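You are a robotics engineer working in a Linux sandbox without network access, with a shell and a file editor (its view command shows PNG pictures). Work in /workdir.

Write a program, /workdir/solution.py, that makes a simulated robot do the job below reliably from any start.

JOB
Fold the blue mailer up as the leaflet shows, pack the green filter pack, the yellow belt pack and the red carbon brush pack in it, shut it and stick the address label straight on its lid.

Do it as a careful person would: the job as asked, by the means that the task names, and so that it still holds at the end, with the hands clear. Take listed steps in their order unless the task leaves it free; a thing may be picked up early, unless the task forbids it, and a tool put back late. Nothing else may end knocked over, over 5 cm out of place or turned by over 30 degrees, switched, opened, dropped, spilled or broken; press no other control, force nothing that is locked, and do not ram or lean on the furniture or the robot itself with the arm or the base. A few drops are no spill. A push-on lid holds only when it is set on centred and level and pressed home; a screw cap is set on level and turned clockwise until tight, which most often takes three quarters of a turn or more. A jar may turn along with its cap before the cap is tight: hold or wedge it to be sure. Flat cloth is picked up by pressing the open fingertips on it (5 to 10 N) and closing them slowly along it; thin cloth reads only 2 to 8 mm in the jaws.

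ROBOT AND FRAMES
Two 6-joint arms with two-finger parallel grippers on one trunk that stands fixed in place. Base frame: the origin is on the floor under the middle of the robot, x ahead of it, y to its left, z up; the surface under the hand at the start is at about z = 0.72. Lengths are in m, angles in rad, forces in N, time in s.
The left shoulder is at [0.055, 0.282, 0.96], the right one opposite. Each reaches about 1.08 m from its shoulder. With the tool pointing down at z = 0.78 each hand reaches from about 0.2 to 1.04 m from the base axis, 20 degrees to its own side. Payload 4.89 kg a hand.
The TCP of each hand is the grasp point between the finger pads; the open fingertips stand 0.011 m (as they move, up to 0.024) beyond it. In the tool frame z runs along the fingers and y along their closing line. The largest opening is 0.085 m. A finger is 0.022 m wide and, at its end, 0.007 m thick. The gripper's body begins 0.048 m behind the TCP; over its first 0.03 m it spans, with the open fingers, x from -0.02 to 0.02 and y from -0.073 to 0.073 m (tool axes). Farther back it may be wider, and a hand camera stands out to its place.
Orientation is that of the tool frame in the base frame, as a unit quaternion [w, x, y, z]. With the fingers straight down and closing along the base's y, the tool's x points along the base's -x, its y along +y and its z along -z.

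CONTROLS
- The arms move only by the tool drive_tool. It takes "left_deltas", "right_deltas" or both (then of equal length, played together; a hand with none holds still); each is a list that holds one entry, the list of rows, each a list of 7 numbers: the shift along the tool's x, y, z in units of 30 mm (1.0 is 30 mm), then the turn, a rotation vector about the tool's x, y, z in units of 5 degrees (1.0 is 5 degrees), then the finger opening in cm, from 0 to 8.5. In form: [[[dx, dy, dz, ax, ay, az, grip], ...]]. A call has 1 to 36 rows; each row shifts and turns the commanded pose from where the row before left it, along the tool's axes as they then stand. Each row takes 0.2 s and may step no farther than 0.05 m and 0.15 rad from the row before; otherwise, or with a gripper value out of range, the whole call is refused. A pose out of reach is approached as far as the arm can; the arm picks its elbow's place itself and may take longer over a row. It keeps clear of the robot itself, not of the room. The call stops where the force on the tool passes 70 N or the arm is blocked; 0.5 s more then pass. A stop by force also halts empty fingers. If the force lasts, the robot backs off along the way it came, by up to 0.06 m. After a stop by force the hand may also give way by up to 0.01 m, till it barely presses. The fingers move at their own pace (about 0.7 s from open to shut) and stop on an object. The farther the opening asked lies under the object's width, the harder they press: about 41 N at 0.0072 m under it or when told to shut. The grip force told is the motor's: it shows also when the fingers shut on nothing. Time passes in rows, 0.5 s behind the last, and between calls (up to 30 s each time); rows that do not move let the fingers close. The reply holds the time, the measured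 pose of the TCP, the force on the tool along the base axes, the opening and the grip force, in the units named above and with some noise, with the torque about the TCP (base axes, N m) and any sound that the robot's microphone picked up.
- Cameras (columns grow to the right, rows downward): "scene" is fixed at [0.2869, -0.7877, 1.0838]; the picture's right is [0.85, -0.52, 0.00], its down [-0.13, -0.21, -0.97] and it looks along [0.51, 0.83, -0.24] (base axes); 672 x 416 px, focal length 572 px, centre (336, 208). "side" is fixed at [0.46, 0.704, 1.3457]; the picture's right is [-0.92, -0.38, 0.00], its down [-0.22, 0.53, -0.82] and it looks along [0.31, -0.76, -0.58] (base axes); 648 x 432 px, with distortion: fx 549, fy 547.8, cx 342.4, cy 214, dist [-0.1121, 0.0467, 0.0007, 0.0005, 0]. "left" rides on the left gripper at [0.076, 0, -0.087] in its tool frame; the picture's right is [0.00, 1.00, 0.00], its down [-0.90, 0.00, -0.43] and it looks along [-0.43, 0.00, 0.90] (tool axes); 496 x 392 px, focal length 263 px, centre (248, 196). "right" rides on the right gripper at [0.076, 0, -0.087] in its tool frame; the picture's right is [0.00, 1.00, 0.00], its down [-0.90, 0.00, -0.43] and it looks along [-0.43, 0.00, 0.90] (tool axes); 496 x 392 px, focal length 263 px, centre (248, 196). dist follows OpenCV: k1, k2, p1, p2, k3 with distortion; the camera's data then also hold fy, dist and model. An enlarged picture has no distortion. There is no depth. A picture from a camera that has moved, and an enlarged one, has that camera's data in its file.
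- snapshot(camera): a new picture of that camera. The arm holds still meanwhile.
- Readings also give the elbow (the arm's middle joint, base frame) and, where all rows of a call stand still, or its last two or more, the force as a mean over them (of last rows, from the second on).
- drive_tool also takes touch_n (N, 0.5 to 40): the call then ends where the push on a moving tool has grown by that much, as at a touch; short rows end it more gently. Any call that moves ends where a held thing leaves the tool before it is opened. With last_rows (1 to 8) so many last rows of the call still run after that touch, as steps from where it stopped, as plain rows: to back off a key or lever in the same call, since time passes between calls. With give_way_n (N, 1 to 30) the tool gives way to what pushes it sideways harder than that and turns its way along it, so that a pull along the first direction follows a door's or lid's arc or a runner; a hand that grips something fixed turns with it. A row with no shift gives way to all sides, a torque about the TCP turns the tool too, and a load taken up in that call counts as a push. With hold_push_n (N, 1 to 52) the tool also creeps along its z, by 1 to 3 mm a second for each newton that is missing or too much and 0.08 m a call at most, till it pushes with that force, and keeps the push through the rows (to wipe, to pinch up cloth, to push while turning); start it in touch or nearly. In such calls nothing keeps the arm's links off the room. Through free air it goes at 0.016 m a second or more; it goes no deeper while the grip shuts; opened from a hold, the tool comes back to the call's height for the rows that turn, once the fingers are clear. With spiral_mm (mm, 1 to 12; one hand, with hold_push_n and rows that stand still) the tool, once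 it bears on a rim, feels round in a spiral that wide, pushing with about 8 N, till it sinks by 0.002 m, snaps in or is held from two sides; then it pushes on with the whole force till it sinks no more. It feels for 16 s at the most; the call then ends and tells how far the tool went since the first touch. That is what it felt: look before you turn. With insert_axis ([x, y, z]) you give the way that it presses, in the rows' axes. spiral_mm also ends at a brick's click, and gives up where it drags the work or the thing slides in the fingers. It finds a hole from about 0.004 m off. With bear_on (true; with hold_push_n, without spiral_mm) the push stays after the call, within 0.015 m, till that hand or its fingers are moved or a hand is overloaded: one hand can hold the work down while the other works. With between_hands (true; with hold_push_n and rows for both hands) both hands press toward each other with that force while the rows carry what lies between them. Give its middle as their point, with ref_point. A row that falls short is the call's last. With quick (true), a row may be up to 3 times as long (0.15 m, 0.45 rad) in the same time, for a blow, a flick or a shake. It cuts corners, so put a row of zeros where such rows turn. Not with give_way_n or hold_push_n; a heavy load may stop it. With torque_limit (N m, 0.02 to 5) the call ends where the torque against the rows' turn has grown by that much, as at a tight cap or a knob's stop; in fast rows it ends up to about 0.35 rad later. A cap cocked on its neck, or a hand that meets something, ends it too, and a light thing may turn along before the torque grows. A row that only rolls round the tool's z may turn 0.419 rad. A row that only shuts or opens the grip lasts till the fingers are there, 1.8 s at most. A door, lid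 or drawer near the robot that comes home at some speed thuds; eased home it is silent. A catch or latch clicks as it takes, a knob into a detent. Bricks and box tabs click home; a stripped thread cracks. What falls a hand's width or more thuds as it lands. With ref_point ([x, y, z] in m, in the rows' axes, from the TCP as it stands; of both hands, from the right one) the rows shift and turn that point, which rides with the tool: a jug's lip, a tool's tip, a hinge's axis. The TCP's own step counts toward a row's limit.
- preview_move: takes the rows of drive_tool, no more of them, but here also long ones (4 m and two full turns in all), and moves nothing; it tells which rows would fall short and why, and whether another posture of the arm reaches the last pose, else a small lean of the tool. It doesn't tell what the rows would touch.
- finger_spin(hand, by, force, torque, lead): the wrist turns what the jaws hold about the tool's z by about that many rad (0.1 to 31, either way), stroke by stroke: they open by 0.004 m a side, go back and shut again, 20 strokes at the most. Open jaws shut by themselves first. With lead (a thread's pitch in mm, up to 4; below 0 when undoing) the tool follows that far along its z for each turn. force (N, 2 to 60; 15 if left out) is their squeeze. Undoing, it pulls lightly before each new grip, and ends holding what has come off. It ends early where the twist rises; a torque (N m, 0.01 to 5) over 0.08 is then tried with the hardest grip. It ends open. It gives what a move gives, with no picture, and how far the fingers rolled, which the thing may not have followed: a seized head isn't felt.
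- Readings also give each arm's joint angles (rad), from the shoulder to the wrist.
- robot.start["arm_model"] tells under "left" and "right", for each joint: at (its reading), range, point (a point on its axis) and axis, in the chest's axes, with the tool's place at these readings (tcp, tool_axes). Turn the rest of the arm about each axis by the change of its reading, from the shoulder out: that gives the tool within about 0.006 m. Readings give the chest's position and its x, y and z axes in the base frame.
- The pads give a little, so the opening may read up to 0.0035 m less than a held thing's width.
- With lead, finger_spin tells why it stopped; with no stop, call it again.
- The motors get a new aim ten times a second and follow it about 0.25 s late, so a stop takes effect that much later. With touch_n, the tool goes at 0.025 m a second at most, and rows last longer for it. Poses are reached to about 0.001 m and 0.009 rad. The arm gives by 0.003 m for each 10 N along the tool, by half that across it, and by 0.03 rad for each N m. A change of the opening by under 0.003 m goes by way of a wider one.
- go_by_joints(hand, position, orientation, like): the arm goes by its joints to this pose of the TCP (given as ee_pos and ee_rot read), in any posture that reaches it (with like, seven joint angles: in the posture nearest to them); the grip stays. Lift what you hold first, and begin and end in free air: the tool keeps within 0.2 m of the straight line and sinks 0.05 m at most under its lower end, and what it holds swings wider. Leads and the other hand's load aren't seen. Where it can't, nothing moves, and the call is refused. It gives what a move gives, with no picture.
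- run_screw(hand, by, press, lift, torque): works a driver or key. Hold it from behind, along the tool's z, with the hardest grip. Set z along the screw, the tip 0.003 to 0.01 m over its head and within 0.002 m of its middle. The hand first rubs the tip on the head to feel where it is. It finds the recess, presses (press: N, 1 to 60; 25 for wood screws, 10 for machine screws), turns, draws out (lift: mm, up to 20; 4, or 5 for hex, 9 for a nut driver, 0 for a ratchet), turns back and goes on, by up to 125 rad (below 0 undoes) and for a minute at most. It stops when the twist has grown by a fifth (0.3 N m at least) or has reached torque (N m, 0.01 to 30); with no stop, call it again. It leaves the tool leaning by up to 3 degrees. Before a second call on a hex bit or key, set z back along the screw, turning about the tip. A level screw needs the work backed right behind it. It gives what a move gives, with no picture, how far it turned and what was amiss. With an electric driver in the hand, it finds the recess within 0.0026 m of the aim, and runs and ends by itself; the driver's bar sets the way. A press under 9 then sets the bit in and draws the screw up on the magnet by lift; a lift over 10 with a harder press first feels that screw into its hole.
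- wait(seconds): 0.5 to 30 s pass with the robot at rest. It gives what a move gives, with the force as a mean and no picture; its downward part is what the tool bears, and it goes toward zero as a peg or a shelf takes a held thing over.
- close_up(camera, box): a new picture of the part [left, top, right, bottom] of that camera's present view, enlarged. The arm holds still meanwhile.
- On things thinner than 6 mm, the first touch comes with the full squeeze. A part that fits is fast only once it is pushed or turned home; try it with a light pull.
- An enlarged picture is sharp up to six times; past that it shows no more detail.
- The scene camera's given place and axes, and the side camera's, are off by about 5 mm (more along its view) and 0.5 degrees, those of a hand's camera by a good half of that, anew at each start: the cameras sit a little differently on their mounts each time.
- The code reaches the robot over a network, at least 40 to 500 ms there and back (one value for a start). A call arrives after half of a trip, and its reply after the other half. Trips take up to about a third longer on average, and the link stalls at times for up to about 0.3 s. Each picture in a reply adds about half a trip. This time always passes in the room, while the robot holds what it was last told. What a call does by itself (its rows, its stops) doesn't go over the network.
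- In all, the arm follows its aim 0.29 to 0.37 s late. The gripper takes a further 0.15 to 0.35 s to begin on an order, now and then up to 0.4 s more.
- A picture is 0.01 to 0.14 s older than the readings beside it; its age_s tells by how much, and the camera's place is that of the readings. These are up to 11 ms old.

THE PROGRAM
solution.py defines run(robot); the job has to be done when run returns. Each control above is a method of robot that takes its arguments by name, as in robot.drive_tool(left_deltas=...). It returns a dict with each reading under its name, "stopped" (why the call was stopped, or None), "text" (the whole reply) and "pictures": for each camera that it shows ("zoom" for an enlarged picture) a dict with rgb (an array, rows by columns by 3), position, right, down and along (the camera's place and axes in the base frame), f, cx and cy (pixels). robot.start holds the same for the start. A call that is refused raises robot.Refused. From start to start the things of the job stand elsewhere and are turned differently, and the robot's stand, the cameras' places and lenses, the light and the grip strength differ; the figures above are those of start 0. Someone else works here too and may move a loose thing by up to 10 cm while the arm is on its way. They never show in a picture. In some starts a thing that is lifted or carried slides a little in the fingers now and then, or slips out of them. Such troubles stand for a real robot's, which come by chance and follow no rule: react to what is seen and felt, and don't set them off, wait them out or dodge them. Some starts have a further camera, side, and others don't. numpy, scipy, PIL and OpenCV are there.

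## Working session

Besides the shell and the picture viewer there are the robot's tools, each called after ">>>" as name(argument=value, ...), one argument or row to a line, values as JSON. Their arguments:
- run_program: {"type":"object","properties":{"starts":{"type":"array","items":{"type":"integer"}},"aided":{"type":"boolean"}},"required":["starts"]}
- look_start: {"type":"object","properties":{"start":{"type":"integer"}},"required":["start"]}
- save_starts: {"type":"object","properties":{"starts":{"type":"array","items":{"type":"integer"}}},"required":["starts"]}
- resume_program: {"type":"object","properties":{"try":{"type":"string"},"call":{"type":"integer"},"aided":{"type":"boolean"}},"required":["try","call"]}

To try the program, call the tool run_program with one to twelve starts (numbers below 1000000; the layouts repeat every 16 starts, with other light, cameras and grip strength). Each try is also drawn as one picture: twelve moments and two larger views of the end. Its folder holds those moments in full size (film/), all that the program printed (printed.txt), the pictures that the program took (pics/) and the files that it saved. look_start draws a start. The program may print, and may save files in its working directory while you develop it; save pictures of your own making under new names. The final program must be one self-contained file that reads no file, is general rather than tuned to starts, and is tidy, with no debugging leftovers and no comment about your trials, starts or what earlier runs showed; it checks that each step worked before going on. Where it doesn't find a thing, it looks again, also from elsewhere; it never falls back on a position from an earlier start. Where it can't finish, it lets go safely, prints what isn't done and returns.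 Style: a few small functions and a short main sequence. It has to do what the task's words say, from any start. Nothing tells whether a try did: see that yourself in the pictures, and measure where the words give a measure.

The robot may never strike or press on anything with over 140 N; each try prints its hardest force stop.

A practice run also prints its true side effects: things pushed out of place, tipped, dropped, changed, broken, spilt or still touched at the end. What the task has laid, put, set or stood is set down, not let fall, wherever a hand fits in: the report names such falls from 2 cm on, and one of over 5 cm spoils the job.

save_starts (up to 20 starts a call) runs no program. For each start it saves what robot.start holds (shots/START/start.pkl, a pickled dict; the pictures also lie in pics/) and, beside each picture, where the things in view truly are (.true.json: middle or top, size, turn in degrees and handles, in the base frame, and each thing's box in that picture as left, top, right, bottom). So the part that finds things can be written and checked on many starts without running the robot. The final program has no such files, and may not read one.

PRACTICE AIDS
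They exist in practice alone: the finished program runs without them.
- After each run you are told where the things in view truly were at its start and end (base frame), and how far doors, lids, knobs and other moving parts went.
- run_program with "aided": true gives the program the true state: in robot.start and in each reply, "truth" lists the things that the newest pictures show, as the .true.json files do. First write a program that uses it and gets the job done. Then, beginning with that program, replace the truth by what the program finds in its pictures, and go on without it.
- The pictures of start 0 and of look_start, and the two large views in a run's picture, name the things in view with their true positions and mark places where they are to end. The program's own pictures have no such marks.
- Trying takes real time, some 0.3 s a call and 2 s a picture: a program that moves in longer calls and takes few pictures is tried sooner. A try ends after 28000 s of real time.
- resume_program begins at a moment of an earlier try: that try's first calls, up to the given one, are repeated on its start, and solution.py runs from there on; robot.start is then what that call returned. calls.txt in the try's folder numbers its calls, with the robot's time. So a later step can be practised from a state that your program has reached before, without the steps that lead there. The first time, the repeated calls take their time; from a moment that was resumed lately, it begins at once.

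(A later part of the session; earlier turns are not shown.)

```bash
cd /workdir && wc -l src/*.py && cat build.sh sm.sh && cat src/z_main.py src/g_pack.py
```

```text
  200 src/a_base.py
  227 src/b_vision.py
  104 src/c_motion.py
   85 src/d_survey.py
   71 src/e_slide.py
  269 src/f_fold.py
  182 src/g_pack.py
   95 src/h_shut.py
   81 src/i_label.py
   83 src/z_main.py
 1397 total
# build.sh [LAST [RESUME]] : dev solution.py; main.py is the tidy program. /workdir/extra.py is appended when there
cd /workdir; cat src/*.py > main.py; (cat main.py devfoot.py; echo "LAST=${1:-None}; RESUME=${2:-None}"; cat extra.py 2>/dev/null) > solution.py; python3 -m py_compile solution.py
# sm.sh run [from-step]: short summary of a batch; ALL=1 also shows plain measure lines
for R in /workdir/runs/$1_*; do echo == $(basename $R); sed -n "/STEP ${2:-0} /,\$p" $R/log.txt | grep -E "STEP|measure |FAILED|Trouble|Error|heard|stopped|NOTE|leant|reach" | grep -vE "(place_pack|press_lid).*as much as|^#[^;]*[0-9] stopped in row [0-9]+ \(\w+ hand\): the held thing left the tool;[^;]*$|heard: click, click$|gave up" | sed -E 's/^STEP ([0-9]+) .*/S\1/; s/   measure / /; s/ z 7[12][0-9.]+//; s/ +/ /g; s/hand out of reach, approached as far as the arm can/OOR/' | awk -v all=$ALL '/^S[0-9]/{s=$0; next} /^ 0\.[789][0-9] moved \[ ?-?[0-6]\.[0-9]? +-?[0-6]\.[0-9]? ?\]/&&!all&&!bad{next} /^#/{if($3==last)next; last=$3} /NOTE/{bad=1} /^ 0\./{bad=0} {print s, $0}' | cut -c1-${W:-190}; grep STEP $R/log.txt | tail -1; done


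# ---------------------------------------------------------------- the job

def creases(side, angle, *parts):
    return {f"{HAND[side]} {part}": angle for part in parts}


def ears(wall):
    return {f"{name} {wall} ear": -17 for name in HAND.values()}


JOB = [  # what is done, how, and at what angles the creases should stand afterward
    ("find the things", survey, None),
    ("slide the blank to the table's edge", slide_to_edge, None),
    ("fold the front wall", fold_front, {"front": 87, **ears("front")}),
    ("raise the lid", raise_lid, {"back": 40}),
    ("fold the back wall", fold_back, {"back": 87, **ears("back")}),
    ("fold the left ears", partial(fold_ears, side=LEFT), creases(LEFT, 88, "front ear", "back ear")),
    ("fold the right ears", partial(fold_ears, side=RIGHT), creases(RIGHT, 88, "front ear", "back ear")),
    ("lock the right wall", partial(lock_side, side=RIGHT), creases(RIGHT, 90, "outer", "top", "inner")),
    ("lock the left wall", partial(lock_side, side=LEFT), creases(LEFT, 90, "outer", "top", "inner")),
    ("put the packs in", pack_all, {}),
    ("make room for the lid", clear_lid_way, None),
    ("fold the left wing", partial(fold_wing, side=LEFT), creases(LEFT, 90, "wing")),
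    ("fold the right wing", partial(fold_wing, side=RIGHT), creases(RIGHT, 90, "wing")),
    ("fold the tuck", fold_tuck, {"tuck": 75, "lid": -3}),
    ("tuck the lid in", tuck_lid_in, {"lid": 77, "tuck": 98}),
    ("press the lid shut", press_lid, {"lid": 90, "tuck": 90}),
    ("peel the label", peel_label, None),
    ("lay the label on the lid", lay_label, None),
    ("press the label down", press_label, None)]


def let_go(cell):
    """Set down what is carried, open the fingers and draw the hands up, one that holds card last."""
    cell.settle(*SIDES)
    if cell.laden:
        cell.laden, pose = False, cell.where(LEFT, BASE)
        cell.move(LEFT, pose.by(0, 0, TABLE_HEIGHT + GRIP_HEIGHT - pose.tip[2]).slow(5), frame=BASE, touch_n=4)
    for side in sorted(SIDES, key=lambda side: 0.8 < cell.gap(side) < 12):
        pose = cell.where(side, BASE).open(min(cell.gap(side) + 30, 85))
        with suppress(Trouble):
            cell.move(side, *[pose] * 4, pose.back(25).by(0, 0, 90).slow(15), frame=BASE)


def bring_back(cell):
    """Carry the open mailer back if it has been pushed out of place."""
    if cell.angles.get("front", 0) < 75 or cell.angles.get("lid", 0) > 45:
        return
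    if np.hypot(*cell.workplace.local(cell.box[:3])[:2]) > 40 or abs(wrap(cell.box.yaw - cell.workplace.yaw)) > 15:
        carry(cell, cell.workplace)


def attempt(cell, action, expected):
    """Carry out a step and check it; after a failure, let go and see how things stand."""
    try:
        bring_back(cell)
        action(cell)
        if expected is not None:
            measure(cell, expected)
            hidden = {name: angle for name, angle in expected.items() if name.endswith(("top", "inner", "tuck"))}
            for name, angle in expected.items():
                if name not in hidden and angle > 0 and cell.angles[name] < angle - (5 if name.endswith("wing") else 14):
                    raise Trouble(f"the {name} crease stands at {cell.angles[name]:.0f} degrees")
            cell.angles.update(hidden)
        return True
    except (Trouble, cell.robot.Refused) as trouble:
        print("Trouble:", trouble)
    with suppress(Trouble, cell.robot.Refused):
        let_go(cell)
        if cell.table:
            measure(cell, expected or {})
    return False


def run(robot):
    cell = Cell(robot)
    for done, (_, action, expected) in enumerate(JOB):
        if not any(attempt(cell, action, expected) for _ in range(3)):
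            print("Not done:", "; ".join(name for name, *_ in JOB[done:]))
            return
    print("The mailer is folded, packed, shut and labelled.")


# ---------------------------------------------------------------- packing

GRIP_HEIGHT = 9
PACK_U, PACK_EDGE = 3, 77  # the packs keep away from the front and the sides, leaving room for the tuck and the wings


def brace(cell, side):
    """Hold the mailer down by the top of a side wall, clear of the lid and of the other hand."""
    top = Pose(vec(-4, side * 104, 64), lean(0, side * 26, -side * 90), 62)
    cell.move(side, top.by(0, side * 70, 60), top.by(0, side * 8, 15), *[top.by(0, 0, 6)] * 2, top.by(0, 0, -12).slow(3), rest=1)


def release_brace(cell, side):
    cell.move(side, cell.where(side).by(0, side * 30, 80), lookout(side))


def in_box(cell, frame):
    return (abs(cell.box.local(frame[:3])[:2]) < (WALL_U, WALL_V)).all()


def outside_box(cell):
    return lambda frame: on_table(cell)(frame) and not in_box(cell, frame)


def facing(point):
    """A frame at the point with u pointing away from the left shoulder."""
    return Frame(*point[:3], np.degrees(np.arctan2(*(point[:2] - SHOULDER[:2])[::-1])))


def travel(cell, frame, pose):
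    """Take the left hand to a pose, round the upright lid."""
    start, end = cell.where(LEFT), cell.box.local_pose(frame.world_pose(pose))
    (u0, v0, z0), (u1, v1, z1) = start.tip, end.tip
    round_lid = max(u0, u1) > 0 and min(u0, u1) < 200 and min(v0, v1) < 260
    way = [spot.by(0, max(260 - spot.tip[1], 0), max(z0, z1) - spot.tip[2]) for spot in (start, end)] if round_lid else []
    cell.move(LEFT, *way, end, rest=1)
    cell.settle(LEFT)


def locate_pack(cell, colour):
    """Look for a pack from above its last known place, and then from all round."""
    for which in (None, 2, 0, 3, 1):
        if which is None and cell.packs[colour]:
            travel(cell, facing(cell.packs[colour]), Pose(vec(-50, 0, 150), lean(-25), 85))
            views = cell.views(LEFT)
        else:
            travel(cell, cell.box, lookout(LEFT))
            views = look_round(cell, which or 0, cell.box)
        cell.packs[colour] = find_pack(views, colour, cell.box.z, outside_box(cell))
        if cell.packs[colour]:
            return cell.packs[colour]
    raise Trouble(f"the {colour} pack was not found")


def rake(cell, frame, above, shift):
    """Set a fingertip on the pack below and draw it along."""
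    travel(cell, frame, above.by(0, 0, 70))
    cell.move(LEFT, above, frame=frame, rest=1)
    cell.move(LEFT, above.by(0, 0, -16).slow(3), frame=frame, touch_n=3)
    top = cell.where(LEFT, frame).by(0, 0, -1.5)
    cell.move(LEFT, top, *[top.by(*shift, 0).slow(8)] * 2, top.by(*shift, 75), frame=frame)


def holds(cell, colour):
    cell.laden = abs(cell.gap(LEFT) - PACKS[colour][1]) < 5
    return cell.laden


def pick_pack(cell, colour):
    width = PACKS[colour][1]
    grip = Pose(vec(0, 0, GRIP_HEIGHT), lean(-10), width + 20)
    for _ in range(6):
        pack = locate_pack(cell, colour)
        pack = pack._replace(yaw=facing(pack).yaw + wrap(pack.yaw - facing(pack).yaw, 180))
        if overreach(LEFT, pack.world(grip.back(WRIST).tip)) > 0:
            rake(cell, facing(pack), Pose(vec(0, 0, 33), lean(-35)), (-110, 0))
            cell.packs[colour] = facing(pack).shifted(-110, 0)
            continue
        travel(cell, pack, grip.by(0, 0, 90))
        cell.move(LEFT, grip.by(0, 0, 35), frame=pack, rest=2)
        seen = find_pack(cell.views(LEFT), colour, cell.box.z, outside_box(cell))
        if seen and np.hypot(*pack.local(seen[:3])[:2]) < 8:
            pack = seen._replace(yaw=pack.yaw + wrap(seen.yaw - pack.yaw, 180))
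            if cell.move(LEFT, grip.by(0, 0, 18), grip.slow(6), frame=pack, touch_n=6):
                cell.move(LEFT, grip.open(width - 9), frame=pack, rest=4)
                if holds(cell, colour):
                    cell.move(LEFT, grip.by(0, 0, 88).open(width - 9), frame=pack)
                    return
                cell.move(LEFT, grip, frame=pack, rest=3)
        rise(cell, LEFT, 70)
    raise Trouble(f"the {colour} pack could not be picked up")


def place_pack(cell, colour, v, lowest):
    """Set the pack down in the mailer, unless it has slipped out on the way."""
    width = PACKS[colour][1]
    down = Pose(vec(PACK_U, v, CARD + GRIP_HEIGHT), lean(-10), width - 9)
    travel(cell, cell.box, down.by(-7, 0, 86))
    if holds(cell, colour):
        cell.views(LEFT)
        cell.move(LEFT, down.by(0, 0, 16), rest=1)
        cell.move(LEFT, down.by(0, 0, lowest - down.tip[2]).slow(3), touch_n=4)
        free = cell.where(LEFT).open(width + 5)
        cell.laden = False
        cell.move(LEFT, *[free] * 4, free.by(0, 0, 30), free.by(-10, 0, 90))


def packs_inside(cell):
    """Where the packs lie that are on the mailer's floor, in its frame."""
    travel(cell, cell.box, Pose(vec(3, 0, 168), lean(), 85))
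    views = cell.views(LEFT)
    found = {colour: find_pack(views, colour, cell.box.z + CARD, partial(in_box, cell)) for colour in PACKS}
    return {colour: Frame(*cell.box.local(pack[:3]), wrap(pack.yaw - cell.box.yaw, 180)) for colour, pack in found.items() if pack}


def shove(cell, colour, v, side):
    """Push the pack that lies at v toward a side wall, leaving room there for the lid's wing."""
    width = PACKS[colour][1]
    start, end = (Pose(vec(PACK_U, at, 8), lean(-10)) for at in (v - side * (width / 2 + 17), side * (PACK_EDGE - width - 13)))
    brace(cell, RIGHT)
    cell.move(LEFT, start.by(-14, 0, 100), start.by(0, 0, 28), rest=1)
    if cell.move(LEFT, start.slow(6), touch_n=5):
        cell.move(LEFT, end.slow(8), end, end.by(0, -side * 8, 0))
    cell.move(LEFT, start.by(0, 0, 30), start.by(-14, 0, 100))
    release_brace(cell, RIGHT)
    measure(cell)


def turn_tray(cell):
    """Turn the tray toward the left arm if its wrist would come down on the lid."""
    excess = cell.box.yaw - facing(cell.box).yaw - 45
    if excess > 8:
        cell.workplace = cell.box.shifted(0.7 * excess, 0, 0, -excess)
        carry(cell, cell.workplace)


def pack_all(cell):
    """The first two packs go to the sides, the third between them, where only the fingers' thin ends fit."""
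    turn_tray(cell)
    for _ in range(14):
        inside = packs_inside(cell)
        missing = sorted(set(PACKS) - set(inside), key=lambda colour: cell.packs[colour].x if cell.packs[colour] else np.inf)
        if not missing:
            return
        sides = list(zip(sorted(inside, key=lambda colour: inside[colour].y), (RIGHT, LEFT)))
        short = [(colour, inside[colour].y, side) for colour, side in sides
                 if side * inside[colour].y + PACKS[colour][1] / 2 < PACK_EDGE - 6]
        if short:
            shove(cell, *short[-1])
            continue
        pick_pack(cell, missing[0])
        if len(inside) < 2:
            place_pack(cell, missing[0], (-20, 24)[len(inside)], 8)
        else:
            place_pack(cell, missing[0], np.mean([inside[colour].y - side * PACKS[colour][1] / 2 for colour, side in sides]), 16.5)
    raise Trouble("the packs are not all in the mailer")


def way_out_of_lid(colour, pack):
    """The shift that takes a pack from where a wing or the tuck will come down."""
    length, width, _ = PACKS[colour]
    farthest = PACK_EDGE - width / 2 - 25 * abs(sin(pack.yaw))
    return vec(max(length / 2 - 42 - pack.x, 0), np.clip(pack.y, -farthest, farthest) - pack.y)


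def clear_lid_way(cell):
    for _ in range(6):
        inside = packs_inside(cell)
        if len(inside) < len(PACKS):
            pack_all(cell)
            continue
        colour = max(inside, key=lambda colour: abs(way_out_of_lid(colour, inside[colour])).max())
        shift, spot = way_out_of_lid(colour, inside[colour]), np.clip(inside[colour].y, -58, 58)
        if abs(shift).max() < 3:
            return
        brace(cell, RIGHT)
        rake(cell, cell.box, Pose(vec(inside[colour].x, spot, 35), lean(-10, -0.35 * spot)), 1.3 * shift)
        release_brace(cell, RIGHT)
        measure(cell)
    raise Trouble("a pack lies in the lid's way")
```

```bash
cd /workdir && cat src/a_base.py src/c_motion.py
```

```text
"""Fold the blue mailer, pack it, shut it and stick the address label on its lid.

Lengths are in mm, angles in degrees. A pose is that of the fingertips. Unless another frame
is given it is in the mailer's frame: origin on the table under the middle of its floor,
u toward the lid, v to the left, z up. A side is +1 for left and -1 for right.
"""
import re
from contextlib import suppress
from functools import partial
from typing import NamedTuple

import cv2
import numpy as np
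from scipy.ndimage import map_coordinates
from scipy.spatial.transform import Rotation

LEFT, RIGHT = 1, -1
SIDES = (LEFT, RIGHT)
HAND = {LEFT: "left", RIGHT: "right"}
TABLE_HEIGHT = 720.0
ramp = np.interp


class Trouble(Exception):
    """A step has not worked."""


# ---------------------------------------------------------------- geometry

def vec(*values):
    return np.array(values, float)


def sin(angle):
    return np.sin(np.radians(angle))


def cos(angle):
    return np.cos(np.radians(angle))


def rot_u(a):
    return np.array([[1, 0, 0], [0, cos(a), -sin(a)], [0, sin(a), cos(a)]])


def rot_v(a):
    return np.array([[cos(a), 0, sin(a)], [0, 1, 0], [-sin(a), 0, cos(a)]])


def rot_z(a):
    return np.array([[cos(a), -sin(a), 0], [sin(a), cos(a), 0], [0, 0, 1]])


def wrap(angle, period=360):
    return (angle + period / 2) % period - period / 2


def span(start, end, step):
    return np.linspace(start, end, int(np.ceil(abs(end - start) / step)) + 1)


def lean(u=0, v=0, roll=0):
    """Tool axes: fingers down, rolled about the vertical, the wrist leaning toward +u and +v."""
    return rot_u(-v) @ rot_v(u) @ rot_z(roll) @ np.diag([-1.0, 1.0, -1.0])


def finger_reach(gap):
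    """How far the fingertips stand beyond the TCP."""
    return ramp(gap, [0, 20, 40, 60, 85], [23.8, 23.8, 22.4, 19, 10.7])


class Pose(NamedTuple):
    tip: np.ndarray
    axes: np.ndarray
    gap: float = 0
    step: float = 45  # the longest row on the way here

    def by(self, u, v, z):
        return self._replace(tip=self.tip + (u, v, z))

    def back(self, length):
        return self._replace(tip=self.tip - length * self.axes[:, 2])

    def open(self, gap):
        return self._replace(gap=gap)

    def slow(self, step):
        return self._replace(step=step)

    def turned(self, centre, turn):
        return self._replace(tip=centre + turn @ (self.tip - centre), axes=turn @ self.axes)

    def tcp(self):
        return self.back(finger_reach(self.gap)).tip


class Frame(NamedTuple):
    """An upright frame, given in the robot's base frame."""
    x: float
    y: float
    z: float
    yaw: float

    def world(self, points):
        return np.asarray(points) @ rot_z(self.yaw).T + self[:3]

    def local(self, points):
        return (np.asarray(points) - self[:3]) @ rot_z(self.yaw)

    def shifted(self, u, v, z=0, yaw=0):
        return Frame(*self.world((u, v, z)), self.yaw + yaw)

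    def world_pose(self, pose):
        return pose._replace(tip=self.world(pose.tip), axes=rot_z(self.yaw) @ pose.axes)

    def local_pose(self, pose):
        return pose._replace(tip=self.local(pose.tip), axes=rot_z(-self.yaw) @ pose.axes)


BASE = Frame(0, 0, 0, 0)


# ---------------------------------------------------------------- the things of the job

CARD = 3.0
WALL_U, WALL_V, RIM = 53.7, 98.5, 66.7  # creases round the floor, height of the walls
PACKS = {"green": (82, 50, 18), "red": (58, 36, 18), "yellow": (86, 42, 17)}
LABEL, FEEDER, FEEDER_OFFSET = (70, 90), (118, 120, 75), 48


def rectangle(u0, u1, v0, v1):
    return [(u0, v0), (u1, v0), (u1, v1), (u0, v1)]


def anticlockwise(outline):
    points = np.array(outline, np.float32)
    points = points if cv2.contourArea(points, oriented=True) > 0 else points[::-1]
    return np.c_[points, np.zeros(len(points))]


def cut_blank():
    """Each panel of the flat blank: its parent, its crease (0: at u, 1: at v), its outline."""
    ear = np.array([(57.3, 95.7), (57.3, 141), (61, 144.7), (99, 144.7), (113.5, 120), (114.7, 95.7)])
    wing = np.array([(120, 87.5), (126, 105), (137, 120), (163, 142.5), (194.5, 142.5), (214, 87.5)])
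    tuck = [(221.5, -83), (261, -83), (274, -78), (279, -65), (279, 65), (274, 78), (261, 83), (221.5, 83)]
    panels = {"floor": (None, 0, 0, rectangle(-WALL_U, WALL_U, -WALL_V, WALL_V)),
              "front": ("floor", 0, -WALL_U, rectangle(-116.7, -WALL_U, -95.7, 95.7)),
              "back": ("floor", 0, WALL_U, rectangle(WALL_U, 117.5, -95.7, 95.7)),
              "lid": ("back", 0, 117.5, rectangle(117.5, 221.5, -87.5, 87.5)),
              "tuck": ("lid", 0, 221.5, tuck)}
    for s, name in HAND.items():
        panels[name + " front ear"] = ("front", 1, s * 95.7, ear * (-1, s))
        panels[name + " back ear"] = ("back", 1, s * 95.7, ear * (1, s))
        panels[name + " wing"] = ("lid", 1, s * 87.5, wing * (1, s))
        panels[name + " outer"] = ("floor", 1, s * WALL_V, rectangle(-55.3, 55.3, s * WALL_V, s * 162.2))
        panels[name + " top"] = (name + " outer", 1, s * 162.2, rectangle(-51, 51, s * 162.2, s * 168.8))
        panels[name + " inner"] = (name + " top", 1, s * 168.8, rectangle(-48.3, 48.3, s * 168.8, s * 230.5))
    return {name: (*panel[:3], anticlockwise(panel[3])) for name, panel in panels.items()}


PANELS = cut_blank()


def folded(angles):
    """Turn and shift that bring each panel's middle plane from the flat blank to its place."""
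    places = {None: (np.eye(3), vec(0, 0, CARD / 2))}
    for name, (parent, axis, at, _) in PANELS.items():
        angle = angles.get(name, 0) * np.sign(at)
        turn, pivot = rot_u(angle) if axis else rot_v(-angle), np.eye(3)[axis] * at
        outer, shift = places[parent]
        places[name] = outer @ turn, outer @ (pivot - turn @ pivot) + shift
    return places


def mailer_faces(angles):
    places, half = folded(angles), vec(0, 0, CARD / 2)
    return [face @ places[name][0].T + places[name][1] for name, (*_, outline) in PANELS.items()
            for face in (outline + half, outline[::-1] - half)]


def flat_face(length, width):
    return anticlockwise(rectangle(-length / 2, length / 2, -width / 2, width / 2))


def block_faces(length, width, height):
    foot = flat_face(length, width)
    top = foot + (0, 0, height)
    return [top] + [np.array([foot[i - 1], foot[i], top[i], top[i - 1]]) for i in range(4)]


def gripper_parts(gap):
    """Corners of convex pieces that enclose the two fingers and the body, from the fingertips."""
    def piece(sections):
        return np.array([(x, y, -h) for xs, ys, h in sections for x in xs for y in ys])
    inner, pad, link = gap / 2 - 1, (-12, 12), (-21, 21)
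    parts = [piece([(pad, (inner, inner + 10), -2), (pad, (inner, inner + 18), 8), (pad, (inner, inner + 20), 42)]),
             piece([(link, (inner - 3, 36 + 0.42 * gap), 36), (link, (0, 66 + 0.13 * gap), 66), (link, (0, 70), 108)])]
    return parts + [part * (1, -1, 1) for part in parts] + [piece([((-56, 101), (-45, 45), h) for h in (88, 320)])]


# ---------------------------------------------------------------- motion

ROW_TURN = 0.14
SHOULDER, ARM_REACH, WRIST = vec(60, 420, 960), 905, 266  # the left arm's; the wrist lies behind the fingertips


def overreach(side, wrist):
    return np.linalg.norm(wrist - SHOULDER * (1, side, 1)) - ARM_REACH


def stepped(start, path):
    """The path cut into poses that lie one row apart."""
    poses = []
    for end in path:
        turn = Rotation.from_matrix(start.axes.T @ end.axes).as_rotvec()
        shift = end.tcp() - start.tcp()
        count = int(max(1, np.ceil(np.linalg.norm(shift) / end.step), np.ceil(np.linalg.norm(turn) / ROW_TURN)))
        for share in np.arange(1, count + 1) / count:
            axes = start.axes @ Rotation.from_rotvec(turn * share).as_matrix()
            poses.append(end._replace(tip=start.tcp() + shift * share + axes[:, 2] * finger_reach(end.gap), axes=axes))
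        start = end
    return poses


def rows_for(start, poses):
    rows = []
    for a, b in zip([start] + poses, poses):
        turn = Rotation.from_matrix(a.axes.T @ b.axes).as_rotvec(degrees=True)
        rows.append([float(x) for x in (*a.axes.T @ (b.tcp() - a.tcp()) / 30, *turn / 5, b.gap / 10)])
    return rows


class Cell:
    """The robot, and what is known about the things before it."""

    def __init__(self, robot):
        self.robot, self.reading, self.laden, self.clicks = robot, robot.start, False, 0
        self.aim = {side: self.hand(side) for side in SIDES}
        self.mounts = {side: np.zeros(6) for side in SIDES}
        self.box = self.table = self.workplace = self.label = None
        self.angles, self.packs = {}, {}

    def gap(self, side):
        return float(np.clip(1000 * self.reading[HAND[side] + "_finger_gap"], 0, 85))

    def force(self, side):
        return np.array(self.reading[HAND[side] + "_ft_force"], float)

    def hand(self, side, gap=None):
        """The measured pose in the base frame."""
        gap = self.gap(side) if gap is None else gap
        axes = Rotation.from_quat(np.roll(self.reading[HAND[side] + "_ee_rot"], -1)).as_matrix()
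        return Pose(1000 * np.array(self.reading[HAND[side] + "_ee_pos"]) + axes[:, 2] * finger_reach(gap), axes, gap)

    def where(self, side, frame=None):
        return (frame or self.box).local_pose(self.aim[side]).slow(45)

    def settle(self, *sides):
        """Take the measured pose as the commanded one: after a stop, or in free air."""
        for side in sides:
            self.aim[side] = self.hand(side, self.aim[side].gap)

    def move(self, side, *path, **options):
        return self.move_both({side: path}, **options)

    def move_both(self, paths, frame=None, rest=0, **options):
        """Follow the paths together and rest for some rows; False if a touch has ended it."""
        paths = {side: [(frame or self.box).world_pose(pose) for pose in path] for side, path in paths.items()}
        for _ in range(12):
            paths = {side: stepped(self.aim[side], path) for side, path in paths.items()}
            count, rest = max(map(len, paths.values())) + rest, 0
            paths = {side: path + path[-1:] * (count - len(path)) for side, path in paths.items()}
            rows = {HAND[side] + "_deltas": [rows_for(self.aim[side], path[:36])] for side, path in paths.items()}
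            self.reading = self.robot.drive_tool(**rows, **options)
            self.clicks += len(re.findall(r"heard:.*click", self.reading["text"]))
            stop = self.reading["stopped"] or "".join(re.findall(r"out of reach.*", self.reading["text"]))
            row = re.search(r"row (\d+)", stop)
            done = int(row[1]) if row else min(count, 36)
            self.aim.update({side: path[done - 1] for side, path in paths.items()})
            if stop:
                self.settle(*paths)
                if "as much as was asked" in stop:
                    return False
                if "left the tool" in stop:
                    done -= 1
                elif "out of reach" not in stop or "would meet" in stop:
                    self.settle(*SIDES)
                    raise Trouble(stop)
            if done == count:
                return True
            paths = {side: path[done:] for side, path in paths.items()}
        raise Trouble("a move was stopped again and again")

    def views(self, *sides, pictures=None):
        hands = {side: self.hand(side) for side in SIDES}
        return [View((pictures or self.robot.snapshot(camera=HAND[side])["pictures"])[HAND[side]], side, self.mounts[side], hands)
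                for side in sides]

    def look_from(self, poses, frame=None):
        self.move_both({side: [pose] for side, pose in poses.items()}, frame, rest=1)
        self.settle(*poses)
        return self.views(*poses)
```

```bash
cd /workdir && cat src/d_survey.py src/e_slide.py src/f_fold.py
```

```text
# ---------------------------------------------------------------- looking round

def lookout(side, which=0):
    """Places over the table from which a hand's camera sees the mailer and its own side."""
    tip, axes = [((-40, 185, 255), (0, 12, 0)), ((20, 170, 250), (0, 8, -90)), ((70, 260, 270), (-25, 0, 0)),
                 ((-70, 330, 300), (-10, -10, 0))][which]
    return Pose(vec(*tip) * (1, side, 1), lean(axes[0], side * axes[1], side * axes[2]), 85)


def look_round(cell, which, frame):
    return cell.look_from({side: lookout(side, which) for side in SIDES}, frame)


def on_table(cell):
    def allowed(frame):
        u, v, _ = cell.table.local(frame[:3])
        return -10 < u < 520 and abs(v) < 540
    return allowed


def locate_blank(cell, views):
    ahead = Frame((cell.aim[LEFT].tip[0] + cell.aim[RIGHT].tip[0]) / 2, 0, TABLE_HEIGHT, 0)
    for which in (0, 2, 3, None):
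        cell.box = find_blank(views)
        if cell.box:
            return
        if which is not None:
            views = look_round(cell, which, ahead)
    raise Trouble("the mailer was not found")


def calibrate(cell, views, height_spread):
    """Fit the flat blank's place together with the way the hand cameras sit on their mounts."""
    x, match = refine(views, "blue", placed(mailer_faces({})), cell.box, (10, 10, height_spread, 5), calibrate=True)
    if match < 0.7:
        raise Trouble("the mailer does not lie as it was first seen")
    cell.box = Frame(*x)


def survey(cell):
    """Find the blank, the table's edge and the loose things."""
    locate_blank(cell, cell.views(*SIDES, pictures=cell.robot.start["pictures"]))
    near = look_round(cell, 0, cell.box._replace(yaw=np.clip(cell.box.yaw, -15, 15)))
    square = cell.box._replace(yaw=find_table_edge(near, cell.box).yaw)
    views = near + look_round(cell, 1, square) + look_round(cell, 2, square)
    calibrate(cell, views, 1)
    cell.table = find_table_edge(near, cell.box)
    for _ in range(2):
        cell.label = cell.label or find_label(views, cell.box.z + FEEDER[2], on_table(cell))
        cell.packs = {colour: cell.packs.get(colour) or find_pack(views, colour, cell.box.z, on_table(cell)) for colour in PACKS}
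        if cell.label and all(cell.packs.values()):
            return
        views = look_round(cell, 3, square)
    raise Trouble("the label or a pack was not found")


def fit_mailer(views, box, angles, changed):
    """The mailer's frame, its creases, and the match. The changed creases are tried at all angles."""
    names = list(angles)

    def shape(x):
        return placed(mailer_faces(dict(zip(names, x[4:]))))(x[:4])

    x = vec(*box, *angles.values())
    for _ in range(2):
        for name in changed:
            k, expected = 4 + names.index(name), angles[name]
            trials = [np.r_[x[:k], angle, x[k + 1:]] for angle in (expected, *range(-20, expected, 10))]
            x = max(trials, key=lambda trial: cover(views, "blue", shape(trial)) - 0.3 * min(abs(trial[k] - expected), 40))
        _, x = climb(views, "blue", shape, x, (2, 2, 0, 1, *[name == "back" for name in names]))
    x, match = refine(views, "blue", shape, x, (10, 10, 0.1, 5, *[5] * len(names)))
    return Frame(*x[:4]), dict(zip(names, np.minimum(x[4:], 92))), match


def measure(cell, expected=()):
    """Bring the hands up and see how the mailer lies and how far its creases are folded."""
    for _ in range(3):
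        before, views = cell.box, look_round(cell, 0, cell.box) + look_round(cell, 1, cell.box)
        cell.move_both({side: [lookout(side)] for side in SIDES})
        box, angles, match = fit_mailer(views, before, {**cell.angles, **dict(expected)}, expected)
        cell.box = box if match > 0.3 else before
        if match > 0.6 and np.hypot(*before.local(box[:3])[:2]) < 30:
            cell.angles = angles
            return
    raise Trouble("the mailer does not look as it should")


# ---------------------------------------------------------------- sliding the blank to the table's edge

EDGE_U = -87  # where the table's edge is to lie, so that a finger gets under the front wall
BLANK = [(-117, 221, 145), (-56, 56, 234), (221, 279, 83)]  # rectangles: u from, u to, half width
ELBOWROOM = [(-130, 130, 285)]
STRETCHES = [(LEFT, (185, 262, 190)), (LEFT, (90, 105, 505)), (RIGHT, (90, -105, 505)),
             (LEFT, (110, 390, 200)), (RIGHT, (110, -390, 200))]  # the wrists' farthest places while folding


def clearance(frame, rectangles, points):
    u, v, _ = frame.local(points).T
    return min(np.max([u0 - u, u - u1, abs(v) - half], 0).min(initial=999) for u0, u1, half in rectangles)


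def between(start, end, share):
    return Frame(*(start + share * vec(end.x - start.x, end.y - start.y, 0, wrap(end.yaw - start.yaw))))


def glide(start, end, step):
    """Frames on the way from one to the other; the blank's sides move by about a step between them."""
    length = np.hypot(end.x - start.x, end.y - start.y) + 2.4 * abs(wrap(end.yaw - start.yaw))
    return [between(start, end, share) for share in span(0, 1, step / max(length, step))[1:]]


def choose_workplace(cell):
    """The place on the table's edge that is clearest of the feeder and the packs, and easy to reach."""
    feeder = cell.label.world([(u, v, 0) for u in span(-35, 107, 15) for v in span(-60, 60, 15)])
    packs = np.vstack([np.zeros((0, 3))] + [pack.world(flat_face(*PACKS[colour][:2]))
                                           for colour, pack in cell.packs.items() if pack])

    def cost(place):
        way = glide(cell.box, place, 20)
        stretch = max(overreach(side, place.world(wrist)) for side, wrist in STRETCHES)
        lacks = (15 - min(clearance(frame, BLANK, feeder) for frame in way), 10 - clearance(place, ELBOWROOM, feeder),
                 10 - min(clearance(frame, BLANK, packs) for frame in way), 25 - clearance(place, BLANK, packs), stretch)
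        return np.maximum(lacks, 0) @ (10, 10, 1, 1, 2) + 0.2 * stretch + abs(place.yaw - cell.table.yaw)

    return min((cell.table.shifted(-EDGE_U, v, 0, turn) for v in span(-180, 180, 10) for turn in (-5, 0, 5)), key=cost)


def drag(cell, goal):
    """Press a fingertip of each hand on the blank and carry it along."""
    tips = {side: Pose(vec(0, side * 135, CARD), lean(-8, side * 8)) for side in SIDES}
    views = cell.look_from({side: tip.by(0, 0, 50) for side, tip in tips.items()})
    if refine(views, "blue", placed(mailer_faces({})), cell.box, (3, 3, 0.5, 1))[1] < 0.35:
        raise Trouble("the blank has been moved")
    cell.move_both({side: [tip.by(0, 0, 4).slow(15)] for side, tip in tips.items()})
    cell.move_both({side: [tip.by(0, 0, 4)] for side, tip in tips.items()}, rest=5, hold_push_n=10)
    cell.settle(*SIDES)
    table = np.mean([cell.aim[side].tip[2] for side in SIDES]) - CARD - 1.5
    held = {side: cell.where(side) for side in SIDES}
    way = glide(cell.box, goal, 7)
    cell.move_both({side: [frame.world_pose(pose) for frame in way] for side, pose in held.items()},
                   BASE, rest=1, hold_push_n=10)
    cell.settle(*SIDES)
    cell.box = goal._replace(z=table)
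    cell.move_both({side: [cell.where(side).by(0, 0, 40)] for side in SIDES})


def slide_to_edge(cell):
    goal = cell.workplace = choose_workplace(cell)
    for excess in (0, 0.6, 0.6, 0.6, 0.3, 0.3):  # the card lags behind the fingers
        drag(cell, between(cell.box, goal, 1 + excess))
        measure(cell)
        u, v, _ = goal.local(cell.box[:3])
        if abs(u) < 6 and abs(v) < 15 and abs(wrap(cell.box.yaw - goal.yaw)) < 3:
            calibrate(cell, look_round(cell, 0, cell.box) + look_round(cell, 1, cell.box), 0.1)
            return
    raise Trouble("the blank did not slide to the table's edge")


# ---------------------------------------------------------------- folding the tray

FINGER_END = np.array([(x, side * y, -h) for x in (-11, 11) for side in SIDES for y, h in ((6.5, 0), (12, 7))])


def pushing(point, push, along, axes):
    """The shut fingers with their foremost corner behind this point of a panel's middle plane."""
    corners = FINGER_END @ axes.T
    touch = np.average(corners, 0, np.exp(corners @ push))
    return Pose(point - push * ((corners @ push).max() + CARD / 2) - along * (touch @ along), axes)


def hold_down(cell, side, u, v, axes, gap, hover=25):
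    """Pin the card to the table with two open fingertips, at about 25 N."""
    touch = Pose(vec(u, v, CARD + 11 * abs(axes[2, 0]) + (gap / 2 + 6) * abs(axes[2, 1])), axes, gap)
    cell.move(side, touch.by(0, 0, hover), touch.by(0, 0, 6), touch.by(0, 0, -12).slow(3), rest=1)


def rise(cell, side, height):
    cell.move(side, cell.where(side).by(0, 0, height))


def overfold(cell, side, pose):
    """Press a wall down until the fingertips are really at the pose, and let the crease set."""
    extra = 4
    for _ in range(4):
        cell.move(side, pose.by(0, 0, -extra).slow(3), rest=2)
        short = cell.box.local(cell.hand(side).tip)[2] - pose.tip[2]
        if short < 0.8:
            break
        extra += min(1.3 * short, 6)
    cell.move(side, pose.by(0, 0, -extra), rest=7)


def check_pinch(cell, side, panel):
    if not 0.8 < cell.gap(side) < 2 * CARD:
        raise Trouble(f"the {panel} is not in the fingers")


def wall_grip(side):
    return Pose(vec(-WALL_U, side * 50, 33), lean(0, side * 15, -side * 90))


def grip_wall(cell, side):
    """Hold the mailer by its front wall."""
    grip = wall_grip(side)
    cell.move(side, grip.by(0, side * 15, 60).open(45), *map(grip.open, (45, 20, 20, 10, 0, 0)), rest=3)
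    check_pinch(cell, side, "front wall")


def release_wall(cell, side):
    grip = wall_grip(side).open(35)
    cell.move(side, *[grip] * 4, grip.by(0, side * 18, 70))


def carry(cell, goal):
    """Slide the mailer over the table by its front wall."""
    side, goal = LEFT if cell.box.y > 0 else RIGHT, goal._replace(z=cell.box.z)
    grip_wall(cell, side)
    cell.move(side, *[frame.world_pose(wall_grip(side)) for frame in glide(cell.box, goal, 10)], frame=BASE, rest=1)
    cell.box = goal
    release_wall(cell, side)
    measure(cell)


def tilt(cell, side, about_v, start, end, step):
    """Roll the mailer, held by its front wall, about a line on the table."""
    poses = [wall_grip(side).turned(vec(0, about_v, 0), rot_u(-side * angle)) for angle in span(start, end, step)]
    cell.move(side, *poses, rest=2 * (end > 0))


def under_front(angle):
    axes = lean(ramp(angle, [45, 100], [-45, 0]), -8)
    push, along = vec(sin(angle), 0, cos(angle)), vec(-cos(angle), 0, sin(angle))
    hinge = vec(-WALL_U, -50, CARD / 2) - push * CARD / 2 + 11 * axes[:, 0]
    if angle < 45:
        return Pose(hinge + 63 * along + 18 * axes[:, 2], axes)
    return Pose(hinge + 45 / sin(max(angle, 90)) * along, axes)


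def fold_front(cell):
    """Lift the overhanging front wall from below and fold it far over, so that it springs back upright."""
    hold_down(cell, LEFT, 64, 25, lean(0, 35, -90), 65)
    below, above = under_front(-5), Pose(vec(-9, -50, 47), lean(0, -8), 0, 6)
    cell.move(RIGHT, below.by(-35, 0, 120), below.by(-35, 0, 0), *map(under_front, span(-5, 130, 7)), above, rest=1)
    overfold(cell, RIGHT, above.by(3, 0, -11.5))
    upright = under_front(95)
    cell.move(RIGHT, above, *map(under_front, span(130, 95, 10)), upright.by(-25, 0, 0).slow(8), upright.by(-25, 0, 50))
    rise(cell, LEFT, 130)


def under_lid(angle, radius=181, v=60):
    axes = lean(ramp(angle, [16, 35, 70], [-13, -8, 10]), ramp(angle, [100, 130], [50, 45]))
    push, along = vec(-sin(angle), 0, cos(angle)), vec(cos(angle), 0, sin(angle))
    pose = pushing(vec(WALL_U, v, CARD / 2) + radius * along, push, along, axes)
    return pose.by(*-push * ramp(angle, [0, 90], [16, 0]))


def raise_lid(cell):
    """Tilt the blank to get a finger under the tuck, and swing the lid up on the back wall."""
    under, out = under_lid(16, v=64), under_lid(35, v=150)
    cell.move(LEFT, Pose(vec(100, 150, 130), under.axes), under.by(0, 70, 90))
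    grip_wall(cell, RIGHT)
    tilt(cell, RIGHT, -165, 0, 17, 3)
    cell.move(LEFT, under.by(0, 50, 0), under.slow(12), rest=1)
    tilt(cell, RIGHT, -165, 17, 0, 3)
    release_wall(cell, RIGHT)
    hold_down(cell, RIGHT, -8, -20, lean(-13), 80, hover=85)
    cell.move(LEFT, *[under_lid(angle, v=ramp(angle, [16, 45], [64, 56])) for angle in span(16, 94, 6)], rest=4)
    cell.move(LEFT, *[under_lid(angle, v=56) for angle in span(94, 35, 12)], out, out.by(-80, 50, 80))
    rise(cell, RIGHT, 100)


def fold_back(cell):
    """Fold the back wall far over; the finger moves down from the tuck onto the wall itself."""
    hold_down(cell, RIGHT, 0, -215, lean(0, 0, 90), 65)
    behind = [under_lid(angle) for angle in span(cell.angles["back"] - 15, 70, 8)]
    over = [*map(under_lid, span(70, 132, 6)), *[under_lid(133, r, ramp(r, [76, 165], [30, 60])) for r in span(181, 76, 18)]]
    cell.move(LEFT, behind[0].by(-50, 130, 70), behind[0].by(0, 80, 0), *behind, *over, rest=1)
    overfold(cell, LEFT, under_lid(152, 60, 30))
    cell.move(LEFT, *over[::-1], over[0].by(0, 70, 20), over[0].by(-100, 140, 20))
    rise(cell, RIGHT, 110)


def behind_ear(wall, side, angle, sag=0):
    """The wall is +1 for the back and -1 for the front; it may sag outward by some degrees."""
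    along, push = vec(-wall * sin(angle), side * cos(angle), 0), vec(-wall * cos(angle), -side * sin(angle), 0)
    if wall > 0:
        stages = [-15, 5, 25, 45, 105, 125, 145, 162]
        axes = lean(ramp(angle, stages, [1, -5, -13, -20, -20, -25, -30, -33]),
                    side * ramp(angle, stages, [56, 51, 50, 45, 45, 35, 26, 24]))
        radius, height = ramp(angle, [-35, -15, 25], [43, 38, 39]), 19
    else:
        axes, radius, height = lean(ramp(angle, [0, 90], [-10, 0]), side * 8), 32, 36
    pose = pushing(vec(wall * WALL_U, side * 95.7, 0) + radius * along, push, along, axes)
    return pose.by(wall * sag * ramp(angle, [-20, 30], [0.9, 0]), 0, height - pose.tip[2])


def fold_ears(cell, side):
    def sweep(wall, start, end, step):
        sag = max(88 - cell.angles["back" if wall > 0 else "front"], 0)
        return [behind_ear(wall, side, angle, sag) for angle in span(start, end, step)]

    grip_wall(cell, -side)
    if cell.angles[HAND[side] + " back ear"] < 75:
        inward, outward = sweep(1, -38, 170, 9), sweep(1, 170, 70, 14)
        cell.move(side, inward[0].by(-20, side * 48, 45), inward[0].by(0, side * 34, 3), *inward, rest=8)
        cell.move(side, *outward, outward[-1].by(-25, side * 40, 60))
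    inward, outward = sweep(-1, -48, 170, 10), sweep(-1, 170, 75, 14)
    cell.move(side, inward[0].by(0, 0, 50), *inward, rest=8)
    cell.move(side, *outward, outward[-1].by(0, 0, 60))
    release_wall(cell, -side)


def push_lid(cell, side):
    """Push the lid forward from behind, so that the back wall stands upright."""
    def at(u, v=60, z=208, step=45):
        return Pose(vec(u, side * v, z), lean(-10, side * 10), 0, step)

    cell.move(side, at(0, 190, 245), at(140, 170, 245), at(140, z=245), at(140, z=200), at(51, step=12), rest=1)
    cell.move(side, at(88, step=12), at(88, z=250), at(0, 190, 250))


FROM_OUTSIDE = {"u": [-3, -3, -4, -5, -6, -8], "radius": [120, 118, 115, 112, 110, 110], "behind": [10, 10, 10, 10, 9, 8],
                "forward": [-8] * 6, "outward": [47, 49, 48, 37, 24, 5], "roll": [0] * 6}
FROM_FRONT = {"u": [-39, -39, -37, -27, -17, -8], "radius": [110, 102, 96, 103, 110, 110], "behind": [10, 11, 12, 11, 10, 8],
              "forward": [-45, -45, -45, -36, -21, -8], "outward": [0, 18, 44, 40, 25, 5], "roll": [0, -12, -20, -20, -14, 0]}


def under_side(side, angle, way):
    """The ways keep the fingers off the flap's corner, which would catch on them."""
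    u, radius, behind, forward, outward, roll = (ramp(angle, [12, 30, 50, 65, 80, 100], values) for values in way.values())
    return Pose(vec(u, side * (WALL_V + radius * cos(angle) + behind * sin(angle)),
                    CARD / 2 + radius * sin(angle) - behind * cos(angle)), lean(forward, side * outward, side * roll))


def over_side(side, angle):
    """The inner finger turns the inner wall down while the outer finger comes to lie outside."""
    axes, gap = lean(-8, side * ramp(angle, [110, 150], [5, 0])), ramp(angle, [110, 165], [0, 50])
    touch = vec(-6, side * (93 + 47 * cos(angle) + 2 * sin(angle)), 65.2 + 47 * sin(angle) - 2 * cos(angle))
    return Pose(touch + side * axes[:, 1] * (gap / 2 + 6.5), axes, gap)


def beside_wall(side, angle, outward=45, gap=85):
    """The outer fingertip behind the outer wall, which stands at this angle."""
    axes = lean(-8, side * outward)
    touch = vec(-6, side * (WALL_V + 45 * cos(angle) + 3 * sin(angle)), CARD / 2 + 45 * sin(angle) - 3 * cos(angle))
    return Pose(touch - side * axes[:, 1] * gap / 2, axes, gap, 10)


def astride(side, gap, height=35):
    return Pose(vec(-6, side * (101.5 - gap / 2), height), lean(-8), gap)


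def roll_side(cell, side):
    """Tilt the mailer to get a finger under the side flap, raise it and roll it over the ears."""
    by_feeder = side * cell.box.local(cell.label[:3])[1] > 0
    raising = [under_side(side, angle, FROM_FRONT if by_feeder else FROM_OUTSIDE) for angle in span(12, 100, 5)]
    under = raising[0]
    cell.move(side, under.by(-55, 0, 80) if by_feeder else under.back(90))
    tilt(cell, -side, -side * WALL_V, 0, 9.5, 2)
    cell.move(side, under.by(-45, 0, 0) if by_feeder else under.back(45), under.slow(10), rest=1)
    tilt(cell, -side, -side * WALL_V, 9.5, 0, 2)
    cell.move(side, *raising)
    check_pinch(cell, -side, "front wall")
    cell.move(side, *[over_side(side, angle) for angle in span(110, 180, 5)], rest=2)


def regain_side(cell, side, outer, bend):
    """Bring a side flap upright that was partly or wholly rolled and has sprung open."""
    if bend < 80:
        rolling = [over_side(side, angle) for angle in span(90 + bend, 180, 5)]
        raising = [rolling[0].turned(vec(0, side * WALL_V, 0), rot_u(side * (angle - 90))).slow(10)
                   for angle in span(outer - 12, 90, 5)]
    else:
        rolling = [beside_wall(side, 90, 45 * share, 50 + 35 * share) for share in span(1, 0, 0.1)]
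        raising = [beside_wall(side, angle) for angle in span(max(outer - 15, 22), 90, 6)]
    cell.move(side, raising[0].back(70).slow(45), *raising, *rolling, rest=1)


def pinch_side(cell, side):
    """Pinch the double wall flat. Rocking the hand outward lifts the tabs over the floor."""
    shut = astride(side, 11).open(0)
    for most in (6, 10, 10, 12, 12, 12):
        rocking = [shut.turned(shut.tip, rot_u(-side * most * share)) for share in (0.3, 0.6, 1, 1, 1, 0.6, 0.3, 0)]
        cell.move(side, *[shut] * 3, *rocking, rest=2)
        if cell.gap(side) < 11:
            break
    if not 2 * CARD < cell.gap(side) < 11:
        raise Trouble("the side wall does not fold flat")


def latch_side(cell, side):
    """Stroke the inner wall down with a light grip until its tabs click into the floor."""
    clicks, light = cell.clicks, astride(side, 11).open(8)
    cell.move(side, astride(side, 50).slow(7), *[astride(side, gap) for gap in (45, 40, 35, 30, 25, 21, 18, 15, 12) for _ in range(2)])
    for _ in range(3):
        pinch_side(cell, side)
        cell.move(side, *[light] * 5, light.by(0, 0, -9).slow(2), *[astride(side, 13, 26)] * 4, astride(side, 13).slow(5))
        if cell.clicks > clicks:
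            break
    cell.move(side, *[astride(side, gap) for gap in (20, 25, 25)], astride(side, 25, 80))


def seat_side(cell, side):
    above = Pose(vec(-6, side * 94.5, 80), lean(-8))
    cell.move(side, above, rest=3)
    cell.settle(side)
    cell.move(side, above.by(0, 0, -6), above.by(0, 0, -25).slow(3), rest=2)
    cell.move(side, above, above.by(-10, side * 40, 55))


def lock_side(cell, side):
    """Fold a side wall over the ears and press its tabs home."""
    outer, top, inner = (cell.angles.get(HAND[side] + part, 0) for part in (" outer", " top", " inner"))
    grip_wall(cell, -side)
    if cell.angles["back"] < 87:
        push_lid(cell, side)
    if outer > 25 and top + inner > 20:
        regain_side(cell, side, outer, top + inner)
    else:
        roll_side(cell, side)
    latch_side(cell, side)
    seat_side(cell, side)
    release_wall(cell, -side)
    if cell.angles.get(HAND[-side] + " outer", 0) > 75:  # with the back wall upright that side sinks in farther
        seat_side(cell, -side)
```

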